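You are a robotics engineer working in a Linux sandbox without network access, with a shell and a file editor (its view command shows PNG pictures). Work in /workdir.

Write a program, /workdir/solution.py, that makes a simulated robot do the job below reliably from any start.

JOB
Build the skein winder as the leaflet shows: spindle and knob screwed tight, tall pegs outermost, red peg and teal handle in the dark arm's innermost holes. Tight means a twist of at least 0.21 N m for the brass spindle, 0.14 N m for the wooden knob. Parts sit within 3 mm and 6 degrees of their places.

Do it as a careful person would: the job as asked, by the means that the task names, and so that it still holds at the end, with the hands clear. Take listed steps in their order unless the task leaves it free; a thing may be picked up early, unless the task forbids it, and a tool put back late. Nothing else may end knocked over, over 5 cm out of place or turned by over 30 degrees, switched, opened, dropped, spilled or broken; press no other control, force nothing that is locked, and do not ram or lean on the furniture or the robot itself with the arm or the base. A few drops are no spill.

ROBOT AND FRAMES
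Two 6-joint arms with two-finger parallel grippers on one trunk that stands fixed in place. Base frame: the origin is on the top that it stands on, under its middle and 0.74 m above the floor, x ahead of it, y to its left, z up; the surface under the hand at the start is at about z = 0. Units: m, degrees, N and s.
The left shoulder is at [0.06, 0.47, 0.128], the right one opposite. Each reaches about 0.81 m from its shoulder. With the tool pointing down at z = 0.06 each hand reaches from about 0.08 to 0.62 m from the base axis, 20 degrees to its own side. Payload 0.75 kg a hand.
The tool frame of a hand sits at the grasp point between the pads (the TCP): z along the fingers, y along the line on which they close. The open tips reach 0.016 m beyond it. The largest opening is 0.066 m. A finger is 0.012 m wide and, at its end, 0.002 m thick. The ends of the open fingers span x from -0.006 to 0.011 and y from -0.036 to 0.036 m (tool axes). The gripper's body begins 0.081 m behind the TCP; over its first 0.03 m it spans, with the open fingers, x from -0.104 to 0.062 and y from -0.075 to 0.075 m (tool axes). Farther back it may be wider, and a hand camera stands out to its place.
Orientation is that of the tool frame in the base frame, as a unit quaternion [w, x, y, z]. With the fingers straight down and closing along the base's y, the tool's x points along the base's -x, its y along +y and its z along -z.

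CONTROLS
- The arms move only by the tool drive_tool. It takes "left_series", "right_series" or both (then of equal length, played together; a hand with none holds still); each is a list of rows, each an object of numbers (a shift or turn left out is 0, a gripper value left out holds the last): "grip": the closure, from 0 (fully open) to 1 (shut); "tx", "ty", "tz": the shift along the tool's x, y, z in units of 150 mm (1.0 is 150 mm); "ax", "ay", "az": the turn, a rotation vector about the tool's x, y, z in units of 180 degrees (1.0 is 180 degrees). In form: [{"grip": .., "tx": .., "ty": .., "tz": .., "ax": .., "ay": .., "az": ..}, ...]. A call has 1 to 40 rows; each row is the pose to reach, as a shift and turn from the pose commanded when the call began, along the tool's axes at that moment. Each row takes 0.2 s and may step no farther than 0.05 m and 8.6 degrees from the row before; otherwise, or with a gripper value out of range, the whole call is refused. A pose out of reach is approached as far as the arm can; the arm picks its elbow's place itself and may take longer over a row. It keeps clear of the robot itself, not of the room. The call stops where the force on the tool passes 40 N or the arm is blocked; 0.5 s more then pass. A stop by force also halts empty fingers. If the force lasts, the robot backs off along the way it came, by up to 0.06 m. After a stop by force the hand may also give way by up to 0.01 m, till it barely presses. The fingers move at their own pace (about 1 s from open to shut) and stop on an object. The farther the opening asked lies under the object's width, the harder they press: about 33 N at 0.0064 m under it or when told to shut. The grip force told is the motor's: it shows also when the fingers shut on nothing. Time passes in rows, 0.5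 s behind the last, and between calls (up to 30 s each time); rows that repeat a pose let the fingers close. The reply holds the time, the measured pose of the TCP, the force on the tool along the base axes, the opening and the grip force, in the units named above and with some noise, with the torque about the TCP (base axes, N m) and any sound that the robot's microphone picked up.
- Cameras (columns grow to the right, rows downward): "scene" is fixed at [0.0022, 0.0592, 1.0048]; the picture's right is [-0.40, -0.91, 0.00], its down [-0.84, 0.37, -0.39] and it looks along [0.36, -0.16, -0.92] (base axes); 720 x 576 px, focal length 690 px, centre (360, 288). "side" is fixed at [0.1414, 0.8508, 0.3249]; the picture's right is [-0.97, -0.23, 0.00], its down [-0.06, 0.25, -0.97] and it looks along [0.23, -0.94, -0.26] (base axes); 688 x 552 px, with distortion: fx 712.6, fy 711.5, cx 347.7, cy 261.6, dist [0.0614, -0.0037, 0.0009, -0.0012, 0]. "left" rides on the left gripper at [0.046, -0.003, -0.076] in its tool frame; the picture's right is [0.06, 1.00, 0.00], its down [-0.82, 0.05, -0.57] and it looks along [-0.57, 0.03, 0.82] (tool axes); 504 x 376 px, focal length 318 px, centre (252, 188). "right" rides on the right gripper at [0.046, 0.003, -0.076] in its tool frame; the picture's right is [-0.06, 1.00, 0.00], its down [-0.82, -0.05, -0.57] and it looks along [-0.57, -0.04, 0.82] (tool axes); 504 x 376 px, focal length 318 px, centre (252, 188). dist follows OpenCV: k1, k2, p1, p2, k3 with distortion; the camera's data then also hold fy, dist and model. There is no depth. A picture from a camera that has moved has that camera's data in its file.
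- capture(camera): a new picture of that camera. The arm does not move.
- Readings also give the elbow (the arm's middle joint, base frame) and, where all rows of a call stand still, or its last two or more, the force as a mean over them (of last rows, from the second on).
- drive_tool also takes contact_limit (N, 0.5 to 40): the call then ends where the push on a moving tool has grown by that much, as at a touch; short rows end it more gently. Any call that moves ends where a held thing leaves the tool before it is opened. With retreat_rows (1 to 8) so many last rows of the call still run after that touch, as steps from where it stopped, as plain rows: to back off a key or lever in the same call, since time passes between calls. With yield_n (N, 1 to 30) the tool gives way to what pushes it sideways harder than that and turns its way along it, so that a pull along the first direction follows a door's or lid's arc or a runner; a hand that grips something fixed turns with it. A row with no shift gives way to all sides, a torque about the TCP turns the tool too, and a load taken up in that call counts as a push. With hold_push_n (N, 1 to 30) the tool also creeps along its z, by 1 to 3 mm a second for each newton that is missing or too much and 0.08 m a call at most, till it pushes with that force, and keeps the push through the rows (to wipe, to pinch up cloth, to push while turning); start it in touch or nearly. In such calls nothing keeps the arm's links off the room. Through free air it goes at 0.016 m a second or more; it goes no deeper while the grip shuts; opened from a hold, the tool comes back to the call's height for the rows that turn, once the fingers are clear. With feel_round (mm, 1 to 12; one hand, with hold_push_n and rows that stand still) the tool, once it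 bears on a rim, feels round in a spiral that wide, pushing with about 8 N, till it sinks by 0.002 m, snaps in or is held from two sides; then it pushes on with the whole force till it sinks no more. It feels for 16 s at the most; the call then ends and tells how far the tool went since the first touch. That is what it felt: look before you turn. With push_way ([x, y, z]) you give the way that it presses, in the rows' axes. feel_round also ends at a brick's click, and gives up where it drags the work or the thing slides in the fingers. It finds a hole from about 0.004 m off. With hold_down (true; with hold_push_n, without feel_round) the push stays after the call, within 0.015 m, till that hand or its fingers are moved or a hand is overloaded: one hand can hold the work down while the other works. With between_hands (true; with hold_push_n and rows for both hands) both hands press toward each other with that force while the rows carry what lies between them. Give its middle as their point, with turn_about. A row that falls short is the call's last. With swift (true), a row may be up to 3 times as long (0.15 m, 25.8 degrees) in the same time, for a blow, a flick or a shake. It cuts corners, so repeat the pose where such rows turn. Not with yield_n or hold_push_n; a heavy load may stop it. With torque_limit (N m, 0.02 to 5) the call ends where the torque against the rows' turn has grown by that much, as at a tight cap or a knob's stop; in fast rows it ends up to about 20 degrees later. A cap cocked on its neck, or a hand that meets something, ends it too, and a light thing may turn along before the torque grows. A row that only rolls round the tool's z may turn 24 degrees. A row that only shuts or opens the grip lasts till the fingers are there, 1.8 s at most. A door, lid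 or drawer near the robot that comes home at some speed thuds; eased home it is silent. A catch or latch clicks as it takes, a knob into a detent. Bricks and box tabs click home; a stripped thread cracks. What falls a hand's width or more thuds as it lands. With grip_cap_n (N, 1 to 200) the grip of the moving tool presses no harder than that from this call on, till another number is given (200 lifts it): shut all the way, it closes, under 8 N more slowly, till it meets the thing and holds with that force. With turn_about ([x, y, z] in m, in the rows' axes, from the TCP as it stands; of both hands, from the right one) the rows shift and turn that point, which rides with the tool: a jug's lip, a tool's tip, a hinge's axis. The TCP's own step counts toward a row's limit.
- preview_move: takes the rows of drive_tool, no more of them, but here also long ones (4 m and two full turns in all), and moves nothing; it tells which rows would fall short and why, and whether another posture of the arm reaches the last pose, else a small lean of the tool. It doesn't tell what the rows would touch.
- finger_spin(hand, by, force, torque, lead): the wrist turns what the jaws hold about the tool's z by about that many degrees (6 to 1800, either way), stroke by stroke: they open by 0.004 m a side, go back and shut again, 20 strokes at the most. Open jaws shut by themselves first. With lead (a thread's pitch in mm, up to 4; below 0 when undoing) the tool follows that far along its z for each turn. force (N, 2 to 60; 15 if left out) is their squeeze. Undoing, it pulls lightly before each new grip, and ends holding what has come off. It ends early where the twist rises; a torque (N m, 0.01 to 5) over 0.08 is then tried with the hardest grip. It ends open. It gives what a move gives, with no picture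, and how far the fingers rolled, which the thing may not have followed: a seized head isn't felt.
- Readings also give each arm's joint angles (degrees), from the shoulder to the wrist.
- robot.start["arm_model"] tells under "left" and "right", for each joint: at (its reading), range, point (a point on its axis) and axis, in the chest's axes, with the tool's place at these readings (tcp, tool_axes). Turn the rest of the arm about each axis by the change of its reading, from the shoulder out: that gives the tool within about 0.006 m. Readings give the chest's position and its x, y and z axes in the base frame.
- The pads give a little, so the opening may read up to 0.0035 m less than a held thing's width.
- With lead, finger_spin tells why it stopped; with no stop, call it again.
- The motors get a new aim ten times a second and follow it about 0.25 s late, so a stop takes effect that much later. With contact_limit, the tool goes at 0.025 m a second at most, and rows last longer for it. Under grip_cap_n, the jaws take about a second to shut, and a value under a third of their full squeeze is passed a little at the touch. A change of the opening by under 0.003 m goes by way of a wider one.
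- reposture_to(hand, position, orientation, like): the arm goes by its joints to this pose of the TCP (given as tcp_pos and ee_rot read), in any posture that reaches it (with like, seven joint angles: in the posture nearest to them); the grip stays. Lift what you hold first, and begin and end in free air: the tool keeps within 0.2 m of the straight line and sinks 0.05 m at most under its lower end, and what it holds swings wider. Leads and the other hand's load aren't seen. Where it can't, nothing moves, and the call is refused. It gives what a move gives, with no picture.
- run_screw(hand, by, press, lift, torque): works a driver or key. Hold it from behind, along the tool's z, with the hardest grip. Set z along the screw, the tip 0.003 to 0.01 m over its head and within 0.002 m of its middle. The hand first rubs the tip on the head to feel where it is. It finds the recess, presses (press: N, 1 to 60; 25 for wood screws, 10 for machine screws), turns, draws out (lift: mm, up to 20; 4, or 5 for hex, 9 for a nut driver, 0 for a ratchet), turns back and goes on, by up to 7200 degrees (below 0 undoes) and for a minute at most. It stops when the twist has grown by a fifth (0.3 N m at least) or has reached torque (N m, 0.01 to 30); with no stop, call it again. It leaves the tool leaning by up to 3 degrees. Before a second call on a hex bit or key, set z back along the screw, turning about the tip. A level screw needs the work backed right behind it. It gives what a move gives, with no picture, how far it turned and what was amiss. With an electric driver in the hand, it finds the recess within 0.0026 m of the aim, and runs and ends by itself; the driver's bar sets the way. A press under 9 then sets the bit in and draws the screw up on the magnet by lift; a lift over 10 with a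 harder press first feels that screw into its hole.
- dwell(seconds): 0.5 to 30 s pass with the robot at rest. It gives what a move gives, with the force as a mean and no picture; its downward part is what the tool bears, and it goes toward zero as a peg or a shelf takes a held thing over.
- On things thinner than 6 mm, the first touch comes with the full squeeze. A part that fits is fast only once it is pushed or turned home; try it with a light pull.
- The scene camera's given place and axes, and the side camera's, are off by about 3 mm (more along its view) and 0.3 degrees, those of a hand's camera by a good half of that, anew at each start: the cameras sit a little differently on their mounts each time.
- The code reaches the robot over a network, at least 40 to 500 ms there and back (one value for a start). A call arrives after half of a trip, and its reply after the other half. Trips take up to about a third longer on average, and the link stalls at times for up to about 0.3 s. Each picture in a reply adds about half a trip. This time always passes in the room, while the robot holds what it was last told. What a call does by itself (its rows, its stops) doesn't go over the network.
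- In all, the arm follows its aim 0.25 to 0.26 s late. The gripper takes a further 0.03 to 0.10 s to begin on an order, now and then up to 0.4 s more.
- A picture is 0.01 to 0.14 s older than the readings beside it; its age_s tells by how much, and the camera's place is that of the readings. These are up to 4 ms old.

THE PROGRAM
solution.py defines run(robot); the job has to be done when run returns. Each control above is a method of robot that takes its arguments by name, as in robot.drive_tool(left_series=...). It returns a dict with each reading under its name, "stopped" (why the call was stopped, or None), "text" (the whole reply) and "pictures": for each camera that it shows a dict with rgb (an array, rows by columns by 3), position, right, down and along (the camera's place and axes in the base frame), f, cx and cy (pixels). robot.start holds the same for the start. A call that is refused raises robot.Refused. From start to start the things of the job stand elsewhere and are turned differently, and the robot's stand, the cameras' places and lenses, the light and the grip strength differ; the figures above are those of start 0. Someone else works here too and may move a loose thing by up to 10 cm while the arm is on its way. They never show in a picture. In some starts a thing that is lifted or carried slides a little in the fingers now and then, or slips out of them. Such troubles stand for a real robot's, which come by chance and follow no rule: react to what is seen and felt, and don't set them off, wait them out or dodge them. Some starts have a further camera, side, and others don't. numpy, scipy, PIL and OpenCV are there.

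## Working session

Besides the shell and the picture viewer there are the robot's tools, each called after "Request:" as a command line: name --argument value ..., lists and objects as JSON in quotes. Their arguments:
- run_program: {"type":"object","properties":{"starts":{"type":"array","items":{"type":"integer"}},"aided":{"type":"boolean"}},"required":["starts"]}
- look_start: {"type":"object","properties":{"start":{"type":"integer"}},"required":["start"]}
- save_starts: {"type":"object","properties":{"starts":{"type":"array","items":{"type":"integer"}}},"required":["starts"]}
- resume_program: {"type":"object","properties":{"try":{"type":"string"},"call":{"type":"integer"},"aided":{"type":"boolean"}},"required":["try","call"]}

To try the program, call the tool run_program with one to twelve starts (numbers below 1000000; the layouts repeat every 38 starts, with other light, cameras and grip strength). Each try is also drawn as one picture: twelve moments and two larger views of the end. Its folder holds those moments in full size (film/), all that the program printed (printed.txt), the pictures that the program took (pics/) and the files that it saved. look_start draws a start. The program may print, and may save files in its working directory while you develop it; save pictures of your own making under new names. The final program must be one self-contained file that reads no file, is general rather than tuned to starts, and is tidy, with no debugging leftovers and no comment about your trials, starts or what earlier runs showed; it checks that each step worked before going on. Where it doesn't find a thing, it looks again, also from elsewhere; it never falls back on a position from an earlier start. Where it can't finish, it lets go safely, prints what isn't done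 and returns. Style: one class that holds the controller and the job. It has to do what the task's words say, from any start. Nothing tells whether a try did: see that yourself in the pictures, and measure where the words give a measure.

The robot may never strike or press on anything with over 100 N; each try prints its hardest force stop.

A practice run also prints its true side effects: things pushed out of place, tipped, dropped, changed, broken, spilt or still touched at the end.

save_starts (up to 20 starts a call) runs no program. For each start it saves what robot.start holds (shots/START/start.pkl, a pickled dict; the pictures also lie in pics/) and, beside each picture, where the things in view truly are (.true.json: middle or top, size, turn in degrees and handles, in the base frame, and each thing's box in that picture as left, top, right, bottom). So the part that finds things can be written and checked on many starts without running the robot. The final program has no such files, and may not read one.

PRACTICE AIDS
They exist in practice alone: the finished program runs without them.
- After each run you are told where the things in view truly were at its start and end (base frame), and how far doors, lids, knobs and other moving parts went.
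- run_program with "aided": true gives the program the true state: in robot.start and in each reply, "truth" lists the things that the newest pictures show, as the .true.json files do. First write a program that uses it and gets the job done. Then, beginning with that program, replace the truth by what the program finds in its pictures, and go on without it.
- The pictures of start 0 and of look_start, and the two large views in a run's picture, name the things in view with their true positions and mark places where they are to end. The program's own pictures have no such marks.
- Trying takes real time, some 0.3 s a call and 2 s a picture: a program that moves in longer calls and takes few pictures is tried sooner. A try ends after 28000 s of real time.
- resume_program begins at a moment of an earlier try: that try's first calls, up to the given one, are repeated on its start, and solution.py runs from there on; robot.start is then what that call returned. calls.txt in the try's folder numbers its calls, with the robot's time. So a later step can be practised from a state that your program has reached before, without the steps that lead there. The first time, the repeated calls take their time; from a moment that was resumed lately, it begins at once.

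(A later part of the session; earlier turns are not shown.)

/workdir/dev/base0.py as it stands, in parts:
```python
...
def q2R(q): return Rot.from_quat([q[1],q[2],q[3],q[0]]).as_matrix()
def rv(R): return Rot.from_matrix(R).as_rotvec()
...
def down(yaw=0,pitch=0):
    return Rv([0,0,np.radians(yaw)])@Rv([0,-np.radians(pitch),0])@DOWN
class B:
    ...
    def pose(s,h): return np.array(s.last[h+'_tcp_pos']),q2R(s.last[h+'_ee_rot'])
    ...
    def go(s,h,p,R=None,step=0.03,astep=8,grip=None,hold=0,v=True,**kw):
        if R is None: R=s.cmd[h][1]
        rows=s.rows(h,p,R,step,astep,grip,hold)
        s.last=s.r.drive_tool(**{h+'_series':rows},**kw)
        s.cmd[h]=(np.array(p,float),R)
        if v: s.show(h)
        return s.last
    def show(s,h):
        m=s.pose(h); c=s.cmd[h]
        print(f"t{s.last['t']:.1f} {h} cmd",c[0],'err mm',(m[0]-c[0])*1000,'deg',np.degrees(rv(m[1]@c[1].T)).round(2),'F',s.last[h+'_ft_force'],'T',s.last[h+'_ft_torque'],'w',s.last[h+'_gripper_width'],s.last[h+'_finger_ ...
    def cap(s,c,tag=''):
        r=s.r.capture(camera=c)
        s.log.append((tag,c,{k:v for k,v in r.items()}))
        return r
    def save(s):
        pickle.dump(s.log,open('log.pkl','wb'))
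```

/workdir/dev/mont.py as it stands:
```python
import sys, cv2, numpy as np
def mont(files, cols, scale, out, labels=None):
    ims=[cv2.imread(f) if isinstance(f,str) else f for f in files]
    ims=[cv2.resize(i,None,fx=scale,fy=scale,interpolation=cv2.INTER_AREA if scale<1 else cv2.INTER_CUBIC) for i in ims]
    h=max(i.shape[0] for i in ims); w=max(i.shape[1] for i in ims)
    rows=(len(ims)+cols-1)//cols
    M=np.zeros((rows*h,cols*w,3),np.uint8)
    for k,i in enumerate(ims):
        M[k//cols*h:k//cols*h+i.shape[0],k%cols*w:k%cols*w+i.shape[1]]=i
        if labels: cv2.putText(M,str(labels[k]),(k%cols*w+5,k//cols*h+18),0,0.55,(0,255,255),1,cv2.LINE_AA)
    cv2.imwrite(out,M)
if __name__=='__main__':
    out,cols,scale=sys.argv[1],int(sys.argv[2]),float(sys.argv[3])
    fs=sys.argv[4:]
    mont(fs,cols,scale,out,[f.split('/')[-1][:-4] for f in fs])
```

View /workdir/dev/v.png

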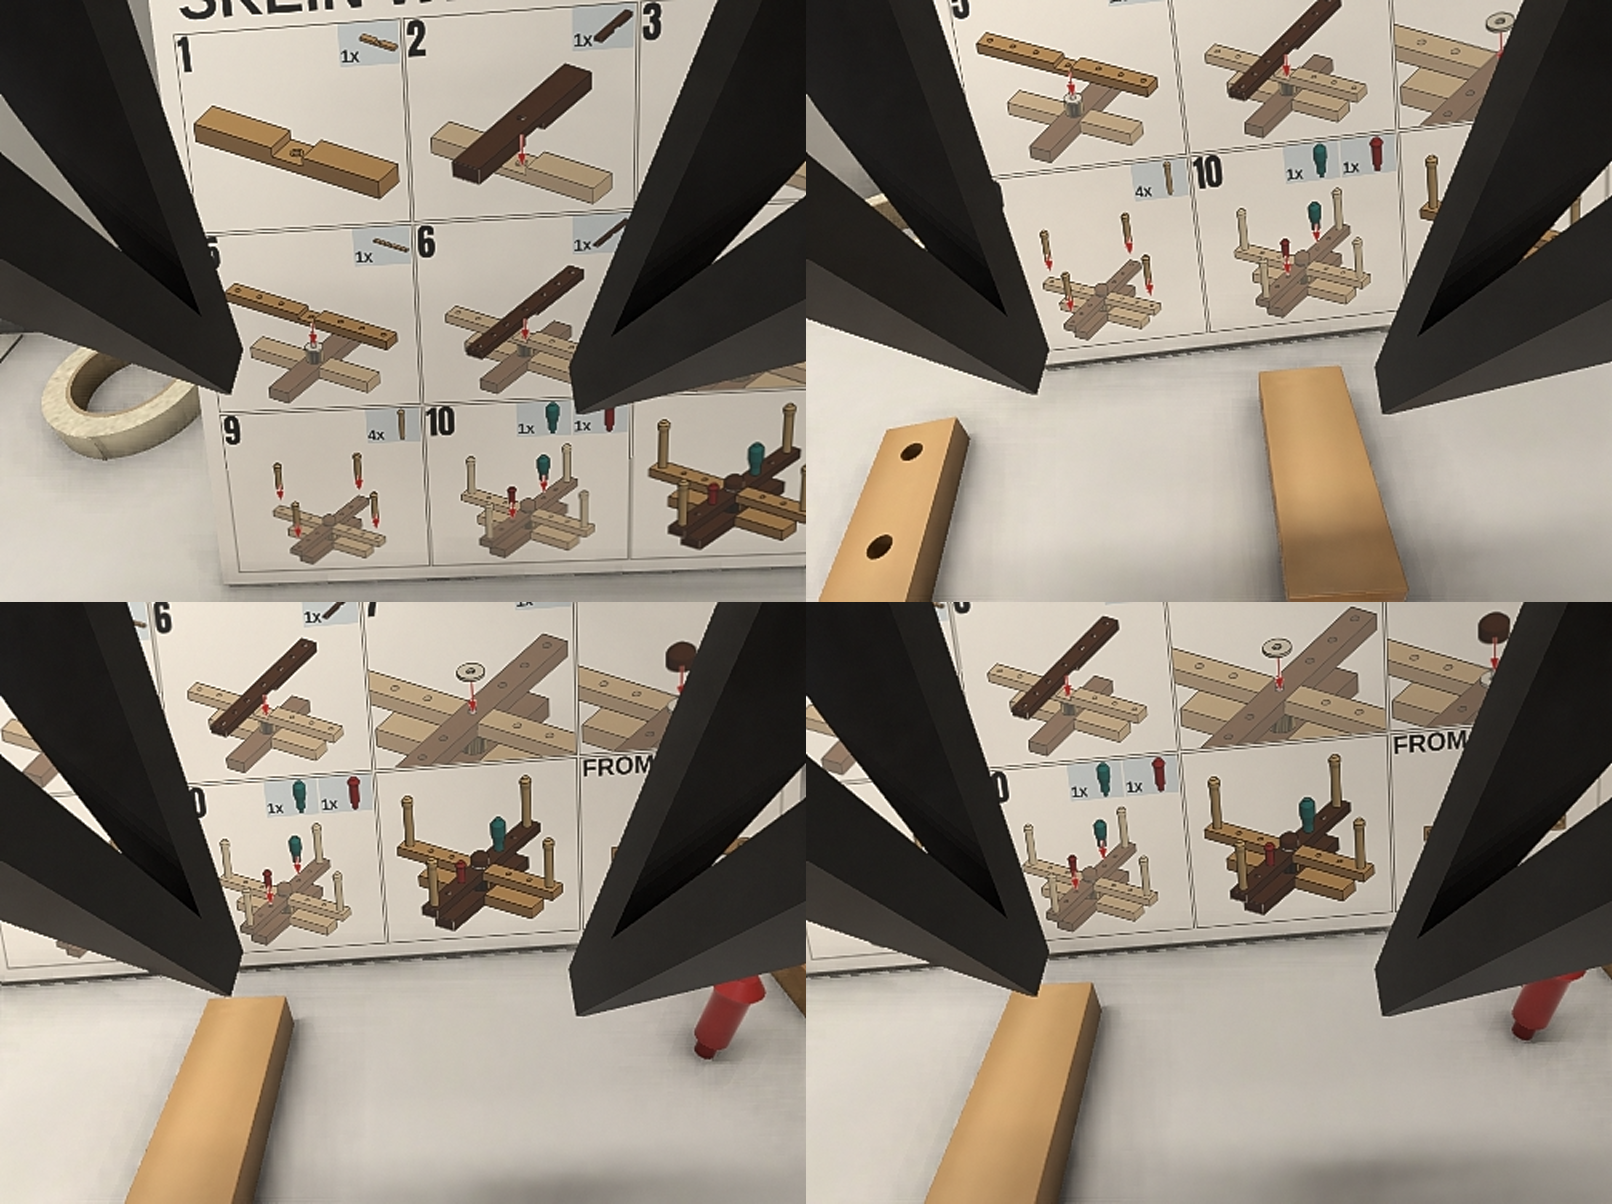

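```bash
cd /workdir; cat >> dev/base0.py <<'E'
L1=np.hypot(0.3,0.06); A1=np.arctan2(0.06,0.3); L2=0.3; L3=0.2
SH={'left':np.array([0.06,0.47,0.127]),'right':np.array([0.06,-0.47,0.127])}
def Rx(a): c,s=np.cos(a),np.sin(a); return np.array([[1,0,0],[0,c,-s],[0,s,c]])
def Ry(a): c,s=np.cos(a),np.sin(a); return np.array([[c,0,s],[0,1,0],[-s,0,c]])
def Rz(a): c,s=np.cos(a),np.sin(a); return np.array([[c,-s,0],[s,c,0],[0,0,1]])
TOOL=np.array([[0,0,1.],[0,1,0],[-1,0,0]])
def fk(h,q):
    R=Rz(q[0])@Ry(q[1]); p=SH[h]+R@np.array([0.06,0,0.3])
    R=R@Ry(q[2]-np.pi/2); p=p+R[:,0]*L2
    R=R@Rx(q[3])@Ry(q[4]); p=p+R[:,0]*L3
    return p,R@Rx(q[5])@TOOL
def joints(h,r):
    q=np.radians(np.array(r[h+'_joint angles'])[[0,1,3,4,5,6]])
    if h=='left': q=q*np.array([-1,1,1,-1,1,-1])
    return q
def ik(h,p,R):
    w=np.array(p)-R[:,2]*L3-SH[h]
    q0=np.arctan2(w[1],w[0]); r=np.hypot(w[0],w[1]); d=np.hypot(r,w[2])
    if d>L1+L2-0.002: return None
    a=np.arccos((L1*L1+d*d-L2*L2)/(2*L1*d)); b=np.arccos((L1*L1+L2*L2-d*d)/(2*L1*L2))
    q1=np.arctan2(r,w[2])-a-A1; q2=np.pi-b+A1
    M=(Rz(q0)@Ry(q1+q2-np.pi/2)).T@R@TOOL.T
    q4=np.arccos(np.clip(M[0,0],-1,1)); q3=np.arctan2(M[1,0],-M[2,0]); q5=np.arctan2(M[0,1],M[0,2])
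    return np.array([q0,q1,q2,q3,q4,q5])
CAM={'left':np.array([0.046,-0.003,-0.076]),'right':np.array([0.046,0.003,-0.076])}
def lookat(h,tgt,dist,pitch,yaw=None):
    tgt=np.array(tgt,float)
    if yaw is None: yaw=np.degrees(np.arctan2(*(tgt-SH[h])[1::-1]))
    R=down(yaw,pitch)
    ray=R@np.array([-0.30,0,0.954])
    return tgt-ray*dist-R@CAM[h],R
E
cd dev; python3 - <<'E'
from base0 import *
import pickle
for s in (0,3,7):
  d=pickle.load(open(f'../shots/{s}/start.pkl','rb'))
  for h in('left','right'):
    q=joints(h,d); p,R=fk(h,q)
    print(h,(p-d[h+'_tcp_pos'])*1000,np.degrees(rv(R@q2R(d[h+'_ee_rot']).T)),np.degrees(ik(h,d[h+'_tcp_pos'],q2R(d[h+'_ee_rot']))-q))
    pic=d['pictures'][h]; R=q2R(d[h+'_ee_rot'])
    print('   ',R.T@(pic['position']-d[h+'_tcp_pos']),R.T@pic['right'],R.T@pic['along'],pic['f'],pic['cx'],pic['cy'],pic.get('dist'))
for s in range(38):
  d=pickle.load(open(f'../shots/{s}/start.pkl','rb'))
  print(s,[(c,p['f'],p['rgb'].shape[:2],p.get('dist') is not None) for c,p in d['pictures'].items()]) if s%5==0 else 0
E
```

```text
left [ 0.0921 -0.4551 -1.9485] [0.0721 0.1387 0.0447] [-0.0232 -0.1147 -0.1827  0.1     0.1719  0.0548]
    [ 0.0456 -0.0027 -0.0761] [0.0616 0.9982 0.0013] [-0.5738  0.0343  0.8183] 317.7 252.0 188.0 None
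right [ 0.1966 -0.1048 -0.8849] [-0.1346  0.0895 -0.0583] [-0.0222 -0.091  -0.0852  0.0833  0.0375 -0.0687]
    [ 0.0466  0.0029 -0.0769] [-0.0602  0.9981  0.0031] [-0.5741 -0.0373  0.818 ] 317.7 252.0 188.0 None
left [ 0.5131 -0.452  -1.2906] [-0.0171  0.0982 -0.0938] [ 0.0674 -0.1819 -0.0426  0.0167  0.1263 -0.0277]
    [ 0.0462 -0.0018 -0.0757] [0.0604 0.9982 0.0014] [-0.5732  0.0335  0.8187] 317.7 252.0 188.0 None
right [-0.0228  0.0726 -0.7521] [ 0.0347 -0.0077  0.0523] [ 0.0036  0.0592 -0.204  -0.0275  0.1686  0.0466]
    [ 0.0468  0.0022 -0.0771] [-0.0599  0.9981  0.0019] [-0.5735 -0.036   0.8184] 317.7 252.0 188.0 None
left [ 0.3694 -0.33   -1.1667] [-0.0147 -0.0168 -0.0706] [ 0.0475 -0.028  -0.1929  0.0145  0.2378 -0.0206]
    [ 0.0473 -0.0026 -0.0759] [0.0595 0.9983 0.0007] [-0.5738  0.0336  0.8183] 317.7 252.0 188.0 None
right [ 0.462   0.0336 -1.0693] [0.1066 0.1233 0.0984] [ 0.0775 -0.1329 -0.0859 -0.1104  0.0999  0.1591]
    [ 0.0464  0.0022 -0.0764] [-0.0597  0.9981 -0.0001] [-0.5727 -0.0342  0.8192] 317.7 252.0 188.0 None
0 [('scene', 689.5, (576, 720), False), ('right', 317.7, (376, 504), False), ('left', 317.7, (376, 504), False), ('side', 712.6, (552, 688), True)]
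5 [('scene', 541.8, (576, 720), False), ('right', 317.7, (376, 504), False), ('left', 317.7, (376, 504), False), ('side', 742.5, (552, 688), True)]
10 [('scene', 711.7, (576, 720), False), ('right', 317.7, (376, 504), False), ('left', 317.7, (376, 504), False), ('side', 714.0, (552, 688), True)]
15 [('scene', 646.6, (576, 720), False), ('right', 317.7, (376, 504), False), ('left', 317.7, (376, 504), False), ('side', 769.4, (552, 688), True)]
20 [('scene', 652.5, (576, 720), False), ('right', 317.7, (376, 504), False), ('left', 317.7, (376, 504), False), ('side', 769.4, (552, 688), True)]
25 [('scene', 704.8, (576, 720), False), ('right', 317.7, (376, 504), False), ('left', 317.7, (376, 504), False), ('side', 721.2, (552, 688), True)]
30 [('scene', 532.1, (576, 720), False), ('right', 317.7, (376, 504), False), ('left', 317.7, (376, 504), False), ('side', 769.4, (552, 688), True)]
35 [('scene', 791.3, (576, 720), False), ('right', 317.7, (376, 504), False), ('left', 317.7, (376, 504), False), ('side', 613.5, (552, 688), True)]
```

```bash
cd /workdir; sed -i 's/0.47,0.127/0.47,0.128/g' dev/base0.py; cat > solution.py <<'E'
import sys; sys.path.insert(0,'/workdir/dev')
from base0 import *
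def run(robot):
    b=B(robot)
    T={}
    for t in robot.start['truth']: T.setdefault(t['name'],[]).append(np.array(t['centre']))
    print(robot.preview_move(left_series=[dict(tx=0.1)]))
    print(robot.preview_move(left_series=[dict(tx=-3.)]))
    def look(h,tgt,dist,pitch,yaw=None,tag='',up=0.17):
        p,R=lookat(h,tgt,dist,pitch,yaw)
        q=ik(h,p,R); print(tag,p,None if q is None else np.degrees(q))
        if q is None: return
        p0=b.cmd[h][0]
        if p0[2]<up: b.go(h,[p0[0],p0[1],up],v=False)
        b.go(h,[p[0],p[1],max(up,p[2])],R,v=False)
        b.go(h,p,R,hold=2)
        b.cap(h,tag)
    look('left',T['wooden knob'][0],0.135,20,tag='knob',up=0.1)
    look('left',T['winder foot'][0],0.13,0,tag='foot',up=0.1)
    look('left',T['winder foot'][0],0.24,0,yaw=-90,tag='foot',up=0.1)
    look('left',T['cross foot'][0],0.24,0,yaw=0,tag='cross',up=0.1)
    look('left',T['pale arm'][0],0.28,0,yaw=-85,tag='pale',up=0.1)
    look('left',T['pale arm'][0],0.14,10,yaw=-85,tag='pale',up=0.1)
    look('left',T['dark arm'][0],0.28,0,yaw=-85,tag='dark',up=0.1)
    b.go('left',[0.3,0.4,0.2],down(0))
    look('right',T['brass spindle'][0],0.135,35,yaw=80,tag='spindle')
    look('right',T['teal handle'][0],0.135,20,yaw=70,tag='teal')
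    look('right',T['nylon washer'][0],0.135,20,tag='washer')
    look('right',T['tall peg'][3],0.16,40,yaw=10,tag='tall')
    look('right',T['red peg'][0],0.135,30,yaw=30,tag='red',up=0.17) if 0 else 0
    b.go('right',[0.3,-0.35,0.2],down(0))
    look('left',T['red peg'][0],0.14,45,tag='red',up=0.1)
    b.save()
E
```

```text
(no output)
```

Request:
run_program --starts '[0]' --aided true

```text
start 0: the program ran to its end; ended at 68 s after 46 calls; force stops 0; side effects: none; picture: runs/004_start0/film.png
truly, at the start (base frame, m): winder foot middle [0.393, 0.073, 0.01], turned 178.0 degrees; cross foot middle [0.226, -0.002, 0.01], turned -79.0 degrees; nylon washer middle [0.28, -0.223, 0.028], turned -90.0 degrees; nylon washer middle [0.28, -0.293, 0.028], turned -90.0 degrees; pale arm middle [0.347, 0.219, 0.008], turned -173.0 degrees; dark arm middle [0.36, 0.337, 0.008], turned -177.0 degrees; tall peg middle [0.493, -0.203, 0.057], turned -90.0 degrees; tall peg middle [0.493, -0.258, 0.057], turned -90.0 degrees; tall peg middle [0.493, -0.313, 0.057], turned -90.0 degrees; tall peg middle [0.433, -0.258, 0.057], turned -90.0 degrees; red peg middle [0.475, -0.127, 0.024], turned -28.0 degrees; teal handle middle [0.213, -0.294, 0.034], turned 7.0 degrees; brass spindle middle [0.174, -0.169, 0.034], turned 167.0 degrees; wooden knob middle [0.335, 0.005, 0.01], turned 71.0 degrees; peg board middle [0.381, -0.258, 0.013], turned -90.0 degrees; skein winder leaflet middle [0.635, 0.009, 0.133], turned -89.0 degrees
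truly, at the end (base frame, m): winder foot middle [0.393, 0.073, 0.01], turned 178.0 degrees; cross foot middle [0.226, -0.002, 0.01], turned -79.0 degrees; nylon washer middle [0.28, -0.223, 0.028], turned -90.0 degrees; nylon washer middle [0.28, -0.293, 0.028], turned -90.0 degrees; pale arm middle [0.347, 0.219, 0.008], turned -173.0 degrees; dark arm middle [0.36, 0.337, 0.008], turned -177.0 degrees; tall peg middle [0.493, -0.203, 0.057], turned -90.0 degrees; tall peg middle [0.493, -0.258, 0.057], turned -90.0 degrees; tall peg middle [0.493, -0.313, 0.057], turned -90.0 degrees; tall peg middle [0.433, -0.258, 0.057], turned -90.0 degrees; red peg middle [0.475, -0.127, 0.024], turned -28.0 degrees; teal handle middle [0.213, -0.294, 0.034], turned 7.0 degrees; brass spindle middle [0.174, -0.169, 0.034], turned 167.0 degrees; wooden knob middle [0.335, 0.005, 0.01], turned 71.0 degrees; peg board middle [0.381, -0.258, 0.013], turned -90.0 degrees; skein winder leaflet middle [0.635, 0.009, 0.133], turned -89.0 degrees
 -0.05, -0.02] w 0.0657 0.0 stop None []
pale [0.3467 0.2571 0.1991] [-36.5972  -0.2868  95.868    0.      84.4189  48.4028]
t24.9 left cmd [0.3467 0.2571 0.1991] err mm [ 0.3233 -1.1169 -2.22  ] deg [-0.44  0.71  0.27] F [6.5, -4.7, 0.9] T [-0.04, -0.19, 0.04] w 0.0657 0.1 stop None []
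pale [0.3495 0.2253 0.0654] [-36.2612   7.4817 113.6923  -9.4609  52.5725  54.0866]
t28.8 left cmd [0.3495 0.2253 0.0654] err mm [ 0.0392 -2.0944  7.2199] deg [-0.87 -0.41  0.08] F [0.0, -1.1, 2.9] T [0.14, 0.1, -0.04] w 0.0657 0.2 stop None []
dark [0.3597 0.3751 0.1991] [-17.5687  -8.2529 104.8345   0.      83.4183  67.4313]
t34.3 left cmd [0.3597 0.3751 0.1991] err mm [-2.0767 -1.0169 -7.52  ] deg [-0.87  1.42  0.43] F [0.8, -0.4, -4.7] T [-0.08, -0.11, 0.01] w 0.0657 0.1 stop None []
t37.9 left cmd [0.3 0.4 0.2] err mm [ 0.8 -0.7 -1.2] deg [-1.03  0.57 -0.34] F [6.4, -2.9, 1.6] T [-0.03, -0.18, 0.01] w 0.0657 0.1 stop None []
spindle [ 0.1725 -0.1949  0.0804] [ 60.2774 -20.5005 148.7644  32.0804  21.3738 -46.6381]
t41.8 right cmd [ 0.1725 -0.1949  0.0804] err mm [ 71.8211 -99.4969  97.0023] deg [-17.23  19.18 -44.77] F [2.0, 0.8, 2.5] T [-0.17, 0.1, 0.04] w 0.066 0.1 stop stopped in row 4 (right hand): the arm was blocked (upper arm on something outside); the commanded pose is now the measured one []
teal [ 0.2114 -0.3071  0.0855] [ 37.6    -30.82   149.2768  14.9042  45.4408 -41.3877]
t47.2 right cmd [ 0.2114 -0.3071  0.0855] err mm [-11.7115 -87.9642 129.5125] deg [-16.78  20.03 -44.15] F [4.9, 1.4, 3.3] T [-0.04, 0.24, 0.03] w 0.066 0.0 stop None []
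washer [ 0.2737 -0.2346  0.0795] [ 47.62   -11.3188 135.033    0.3981  36.2878  -0.9683]
t52.9 right cmd [ 0.2737 -0.2346  0.0795] err mm [  11.7311 -157.8814   87.8125] deg [-17.06  20.58 -43.87] F [6.5, 2.2, 1.8] T [-0.05, 0.23, -0.02] w 0.066 0.1 stop None []
tall [ 0.3835 -0.2698  0.1144] [ 42.0992  -8.4213 131.9988 -45.3804  28.6773  67.3045]
t58.8 right cmd [ 0.3835 -0.2698  0.1144] err mm [ -33.6973 -219.9251   75.3759] deg [-16.84  20.47 -43.8 ] F [5.3, 1.8, 1.5] T [-0.03, 0.19, -0.16] w 0.066 0.2 stop None []
t61.4 right cmd [ 0.3  -0.35  0.2 ] err mm [ -21.5 -124.4  110.8] deg [-16.93  19.18 -43.69] F [-5.3, -0.4, -4.7] T [-0.05, -0.16, 0.03] w 0.066 0.0 stop None []
red [ 0.4558 -0.0942  0.0675] [-54.8814  46.5743  59.2283  -0.4548  29.1986   0.6189]
t67.6 left cmd [ 0.4558 -0.0942  0.0675] err mm [ 0.1537 -0.7096  7.0705] deg [-0.41  0.48 -0.03] F [1.6, -1.8, 1.7] T [0.14, 0.08, 0.0] w 0.0657 0.0 stop None []
```

```bash
cd /workdir; head -c 2500 runs/004_start0/printed.txt; cd dev; python3 - <<'E'
from mont import *
import glob
fs=sorted(glob.glob('../runs/004_start0/pics/*left.png'))[1:]
ims=[cv2.imread(f) for f in fs]
mont(ims,3,1.2,'v.png')
E
```

```text
{'stopped': None, 'text': 'every row is in reach', 'every row is in reach': '', 'truth': [{'name': 'winder foot', 'centre': [0.393, 0.073, 0.01], 'size': [0.22, 0.036, 0.02], 'yaw': 178.0, 'tilt': 0, 'foot_top_z': [0.0, 0.02]}, {'name': 'cross foot', 'centre': [0.226, -0.002, 0.01], 'size': [0.22, 0.036, 0.02], 'yaw': -79.0, 'tilt': 0, 'foot_top_z': [0.0, 0.02]}, {'name': 'nylon washer', 'centre': [0.28, -0.223, 0.028], 'size': [0.028, 0.028, 0.003], 'yaw': -90.0, 'tilt': 0, 'foot_top_z': [0.026, 0.029]}, {'name': 'nylon washer', 'centre': [0.28, -0.293, 0.028], 'size': [0.028, 0.028, 0.003], 'yaw': -90.0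, 'tilt': 0, 'foot_top_z': [0.026, 0.029]}, {'name': 'pale arm', 'centre': [0.347, 0.219, 0.008], 'size': [0.3, 0.03, 0.016], 'yaw': -173.0, 'tilt': 0, 'foot_top_z': [0.0, 0.016]}, {'name': 'dark arm', 'centre': [0.36, 0.337, 0.008], 'size': [0.3, 0.03, 0.016], 'yaw': -177.0, 'tilt': 0, 'foot_top_z': [0.0, 0.016]}, {'name': 'tall peg', 'centre': [0.493, -0.203, 0.057], 'size': [0.018, 0.018, 0.099], 'yaw': -90.0, 'tilt': 0, 'foot_top_z': [0.007, 0.106]}, {'name': 'tall peg', 'centre': [0.493, -0.258, 0.057], 'size': [0.018, 0.018, 0.099], 'yaw': -90.0, 'tilt': 0, 'foot_top_z': [0.007, 0.106]}, {'name': 'tall peg', 'centre': [0.493, -0.313, 0.057], 'size': [0.018, 0.018, 0.099], 'yaw': -90.0, 'tilt': 0, 'foot_top_z': [0.007, 0.106]}, {'name': 'tall peg', 'centre': [0.433, -0.258, 0.057], 'size': [0.018, 0.018, 0.099], 'yaw': -90.0, 'tilt': 0, 'foot_top_z': [0.007, 0.106]}, {'name': 'red peg', 'centre': [0.475, -0.127, 0.024], 'size': [0.018, 0.018, 0.048], 'yaw': -28.0, 'tilt': 0, 'foot_top_z': [0.0, 0.048]}, {'name': 'teal handle', 'centre': [0.213, -0.294, 0.034], 'size': [0.024, 0.024, 0.067], 'yaw': 7.0, 'tilt': 0, 'foot_top_z': [0.0, 0.067]}, {'name': 'brass spindle', 'centre': [0.174, -0.169, 0.034], 'size': [0.028, 0.027, 0.069], 'yaw': 167.0, 'tilt': 0, 'foot_top_z': [0.0, 0.069]}, {'name': 'wooden knob', 'centre': [0.335, 0.005, 0.01], 'size': [0.03, 0.03, 0.02], 'yaw': 71.0, 'tilt': 0, 'foot_top_z': [0.0, 0.02]}, {'name': 'peg board', 'centre': [0.381, -0.258, 0.013], 'size': [0.16, 0.275, 0.026], 'yaw': -90.0, 'tilt': 0, 'foot_top_z': [0.0, 0.026]}, {'name': 'skein winder leaflet', 'centre': [0.635, 0.009, 0.133], 'size': [0.42, 0.193, 0.265], 'yaw': -89.0, 'tilt': 0, 'foot_top_z': [0.0, 0.265]}], 'pictures': {}}
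{'stopped': None, 'text': 'left hand would fall short: row 1 (row 1: the arm is stretched; short by 0.429 m and 0.0 degrees; no clear p
```

View /workdir/dev/v.png

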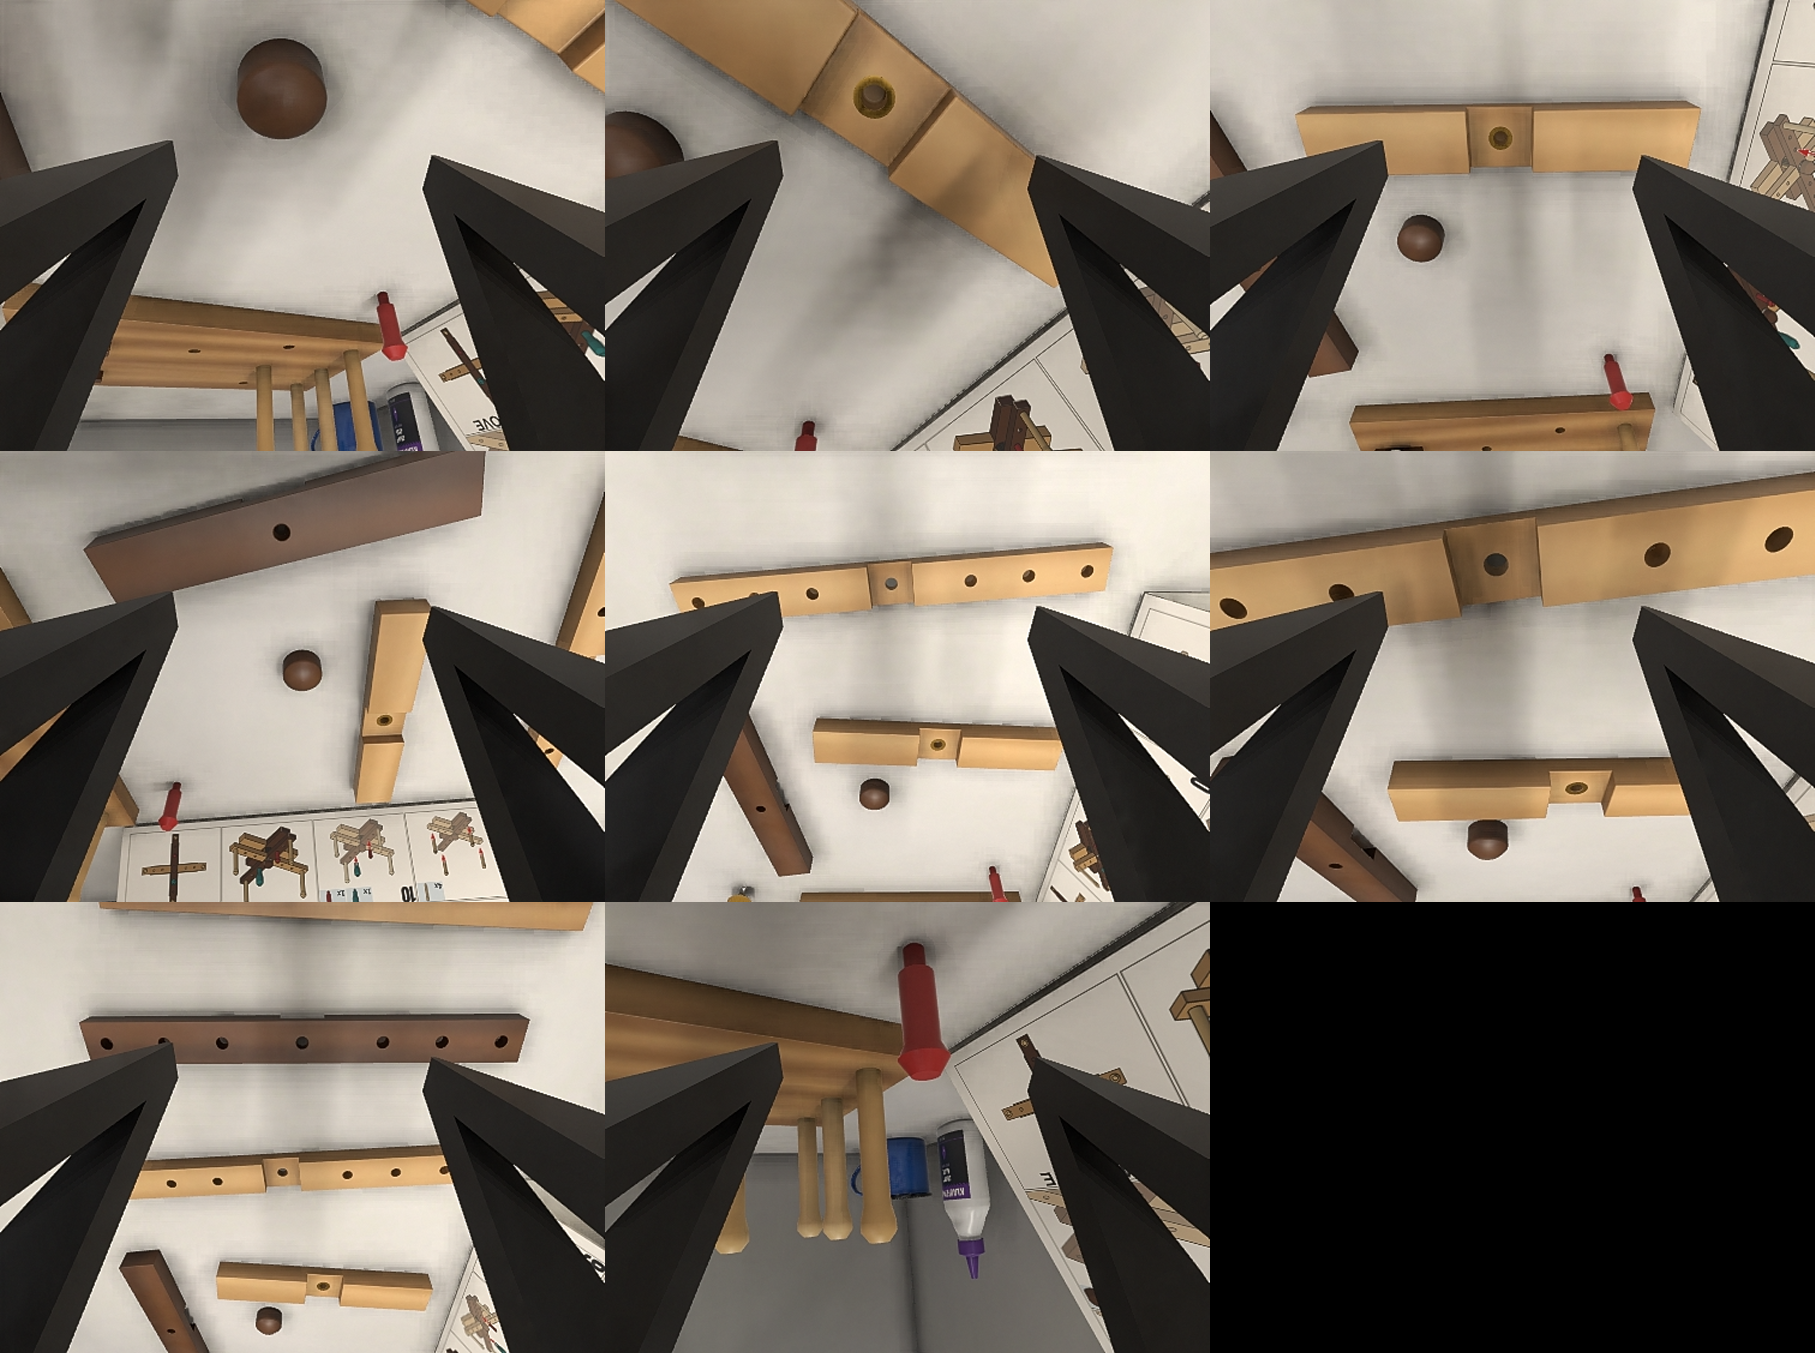

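View /workdir/runs/004_start0/film.png

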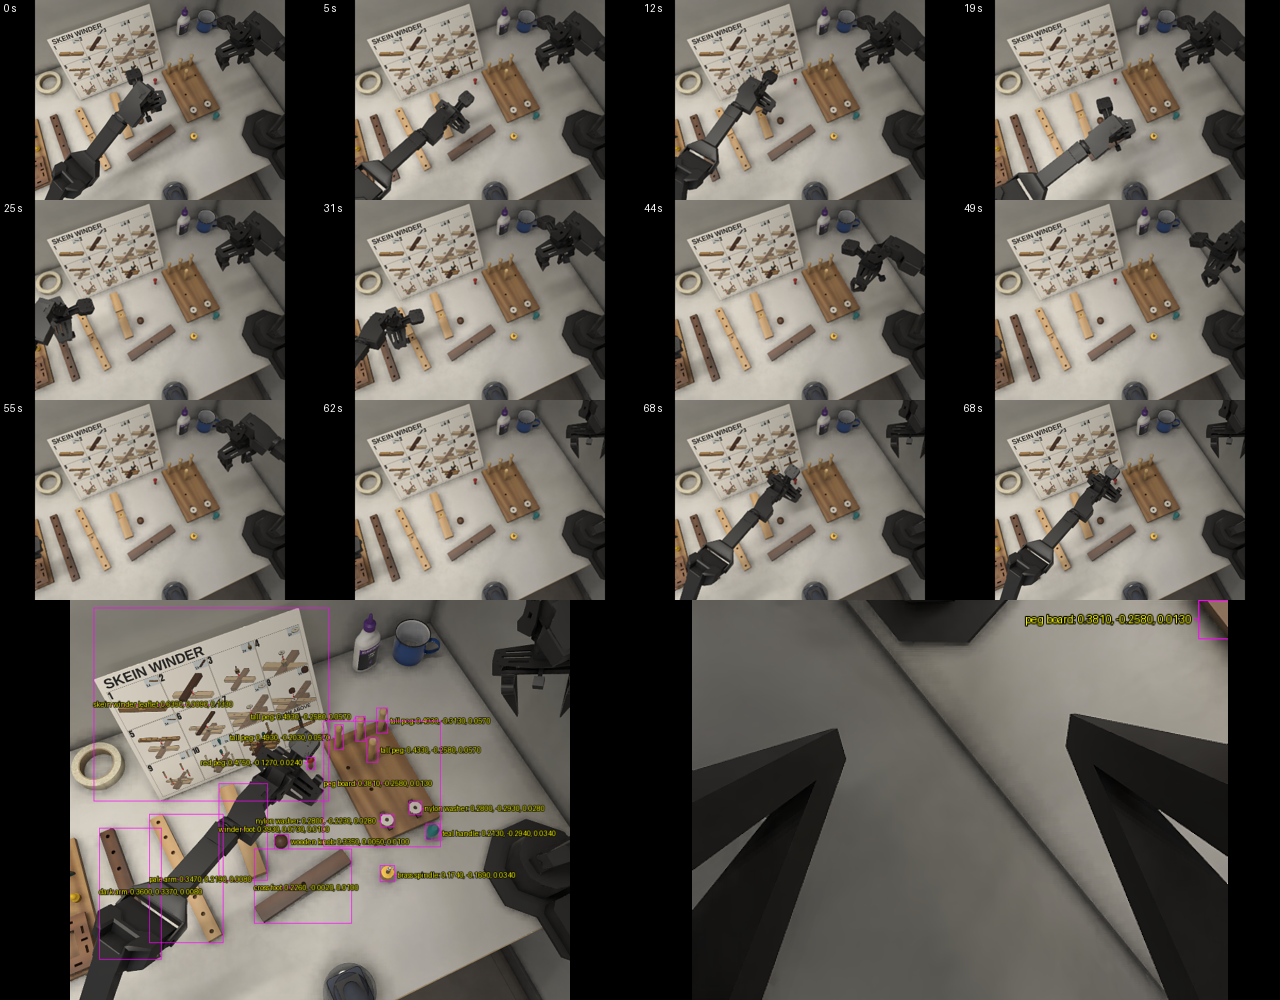

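```bash
cd /workdir; grep -v "^{" runs/004_start0/printed.txt | cut -c1-170 | head -12; python3 - <<'E'
import re
s=open('dev/base0.py').read()
s=s.replace("""        s.cmd[h]=(np.array(p,float),R)
        if v:""","""        s.cmd[h]=(np.array(p,float),R)
        s.log.append(('go',h,s.cmd[h],{k:v for k,v in s.last.items()}))
        if s.last['stopped']:
            print('STOP',s.last['stopped'],s.last[h+'_elbow'],s.last[h+'_joint angles']); s.cmd[h]=s.pose(h)
        if v:""")
s=s.replace("""        s.log.append((tag,c,{k:v for k,v in r.items()}))""","""        s.log.append(('cap',c,tag,{k:v for k,v in r.items()},dict(s.last)))""")
open('dev/base0.py','w').write(s)
E
cat > solution.py <<'E'
import sys; sys.path.insert(0,'/workdir/dev')
from base0 import *
def run(robot):
    b=B(robot)
    T={}
    for t in robot.start['truth']: T.setdefault(t['name'],[]).append(np.array(t['centre']))
    def look(h,tgt,dist,pitch,yaw=None,tag='',up=0.15):
        p,R=lookat(h,tgt,dist,pitch,yaw)
        q=ik(h,p,R); print(tag,p,None if q is None else np.degrees(q))
        if q is None: return
        p0=b.cmd[h][0]
        if p0[2]<up: b.go(h,[p0[0],p0[1],up],v=False)
        b.go(h,[p[0],p[1],max(up,p[2])],R,v=False)
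        b.go(h,p,R,hold=2)
        b.cap(h,tag)
    look('left',T['brass spindle'][0],0.135,45,tag='spindle',up=0.1)
    look('left',T['brass spindle'][0],0.12,20,tag='spindle',up=0.1)
    look('left',T['nylon washer'][0],0.13,45,tag='washer',up=0.1)
    look('left',T['wooden knob'][0],0.12,45,tag='knob',up=0.1)
    look('left',T['cross foot'][0],0.12,45,yaw=-20,tag='cross',up=0.1)
    b.go('left',[0.3,0.1,0.15],down(-45))
    b.go('left',[0.3,0.4,0.2],down(0))
    look('right',T['teal handle'][0],0.135,5,tag='teal')
    look('right',T['nylon washer'][0],0.12,5,tag='washer')
    look('right',T['tall peg'][3],0.16,30,yaw=25,tag='tall')
    look('right',T['peg board'][0],0.3,0,tag='board')
    b.save()
E
cd dev; cat > ortho.py <<'E'
import numpy as np, cv2, pickle
def proj(pic,P):
    d=P-pic['position']; z=d@pic['along']; x=d@pic['right']/z; y=d@pic['down']/z
    if pic.get('dist') is not None:
        k1,k2,p1,p2,k3=pic['dist']; r2=x*x+y*y; g=1+r2*(k1+r2*(k2+r2*k3))
        x,y=x*g+2*p1*x*y+p2*(r2+2*x*x),y*g+p1*(r2+2*y*y)+2*p2*x*y
    return np.stack([x*pic['f']+pic['cx'],y*pic.get('fy',pic['f'])+pic['cy']],-1)
def ortho(pic,z=0,res=0.0025,x=(-0.15,0.8),y=(-0.7,0.7)):
    X,Y=np.meshgrid(np.arange(x[1],x[0],-res),np.arange(y[1],y[0],-res),indexing='ij')
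    uv=proj(pic,np.stack([X,Y,X*0+z],-1)).astype(np.float32)
    return cv2.remap(pic['rgb'],uv[...,0]-0.5,uv[...,1]-0.5,cv2.INTER_LINEAR)
if __name__=='__main__':
    from mont import mont
    ims=[];S=[1,2,6,18,21,22,24,31,36]
    for s in S:
        d=pickle.load(open(f'../shots/{s}/start.pkl','rb'))
        o=ortho(d['pictures']['scene'])[...,::-1].copy()
        for y in np.arange(-0.6,0.61,0.2): cv2.line(o,(int((0.7-y)/0.0025),0),(int((0.7-y)/0.0025),400),(0,200,0),1)
        for x in np.arange(0,0.81,0.2): cv2.line(o,(0,int((0.8-x)/0.0025)),(600,int((0.8-x)/0.0025)),(0,200,0),1)
        ims.append(o)
    mont(ims,3,1,'v.png',S)
E
python3 ortho.py
```

```text
knob [0.331  0.0176 0.0615] [-59.0255  25.8942  88.154   -0.1782  45.9523   0.4758]
t4.7 left cmd [0.331  0.0176 0.0615] err mm [ 0.8778 -2.3195  7.7125] deg [-0.6  -0.34  0.07] F [-0.2, -0.7, 3.2] T [0.13, 0.03, 0.0] w 0.0657 0.1 stop None []
foot [0.3998 0.0696 0.058 ] [-49.6831  38.3039  64.8382   0.      76.8579   0.3273]
t9.6 left cmd [0.3998 0.0696 0.058 ] err mm [ 1.603  -2.3648  7.08  ] deg [-0.72  0.08 -0.15] F [1.5, -1.3, 2.5] T [0.09, 0.15, -0.02] w 0.0657 0.0 stop None []
foot [0.396 0.099 0.163] [-47.8341  29.6521  59.5972   0.      90.7507  42.1659]
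t14.7 left cmd [0.396 0.099 0.163] err mm [ -2.4   -1.3  -11.46] deg [0.81 1.46 0.16] F [3.3, -3.1, -2.3] T [-0.12, -0.03, 0.01] w 0.0657 0.1 stop None []
cross [0.2   0.001 0.163] [-73.3792  26.9613  64.0377   0.      89.001  -73.3792]
t19.9 left cmd [0.2   0.001 0.163] err mm [0.7  1.5  3.24] deg [-0.23 -0.11 -0.11] F [-2.6, 9.8, -4.1] T [-0.12, -0.05, -0.02] w 0.0657 0.0 stop None []
pale [0.3467 0.2571 0.1991] [-36.5972  -0.2868  95.868    0.      84.4189  48.4028]
t24.9 left cmd [0.3467 0.2571 0.1991] err mm [ 0.3233 -1.1169 -2.22  ] deg [-0.44  0.71  0.27] F [6.5, -4.7, 0.9] T [-0.04, -0.19, 0.04] w 0.0657 0.1 stop None []
pale [0.3495 0.2253 0.0654] [-36.2612   7.4817 113.6923  -9.4609  52.5725  54.0866]
t28.8 left cmd [0.3495 0.2253 0.0654] err mm [ 0.0392 -2.0944  7.2199] deg [-0.87 -0.41  0.08] F [0.0, -1.1, 2.9] T [0.14, 0.1, -0.04] w 0.0657 0.2 stop None []
```

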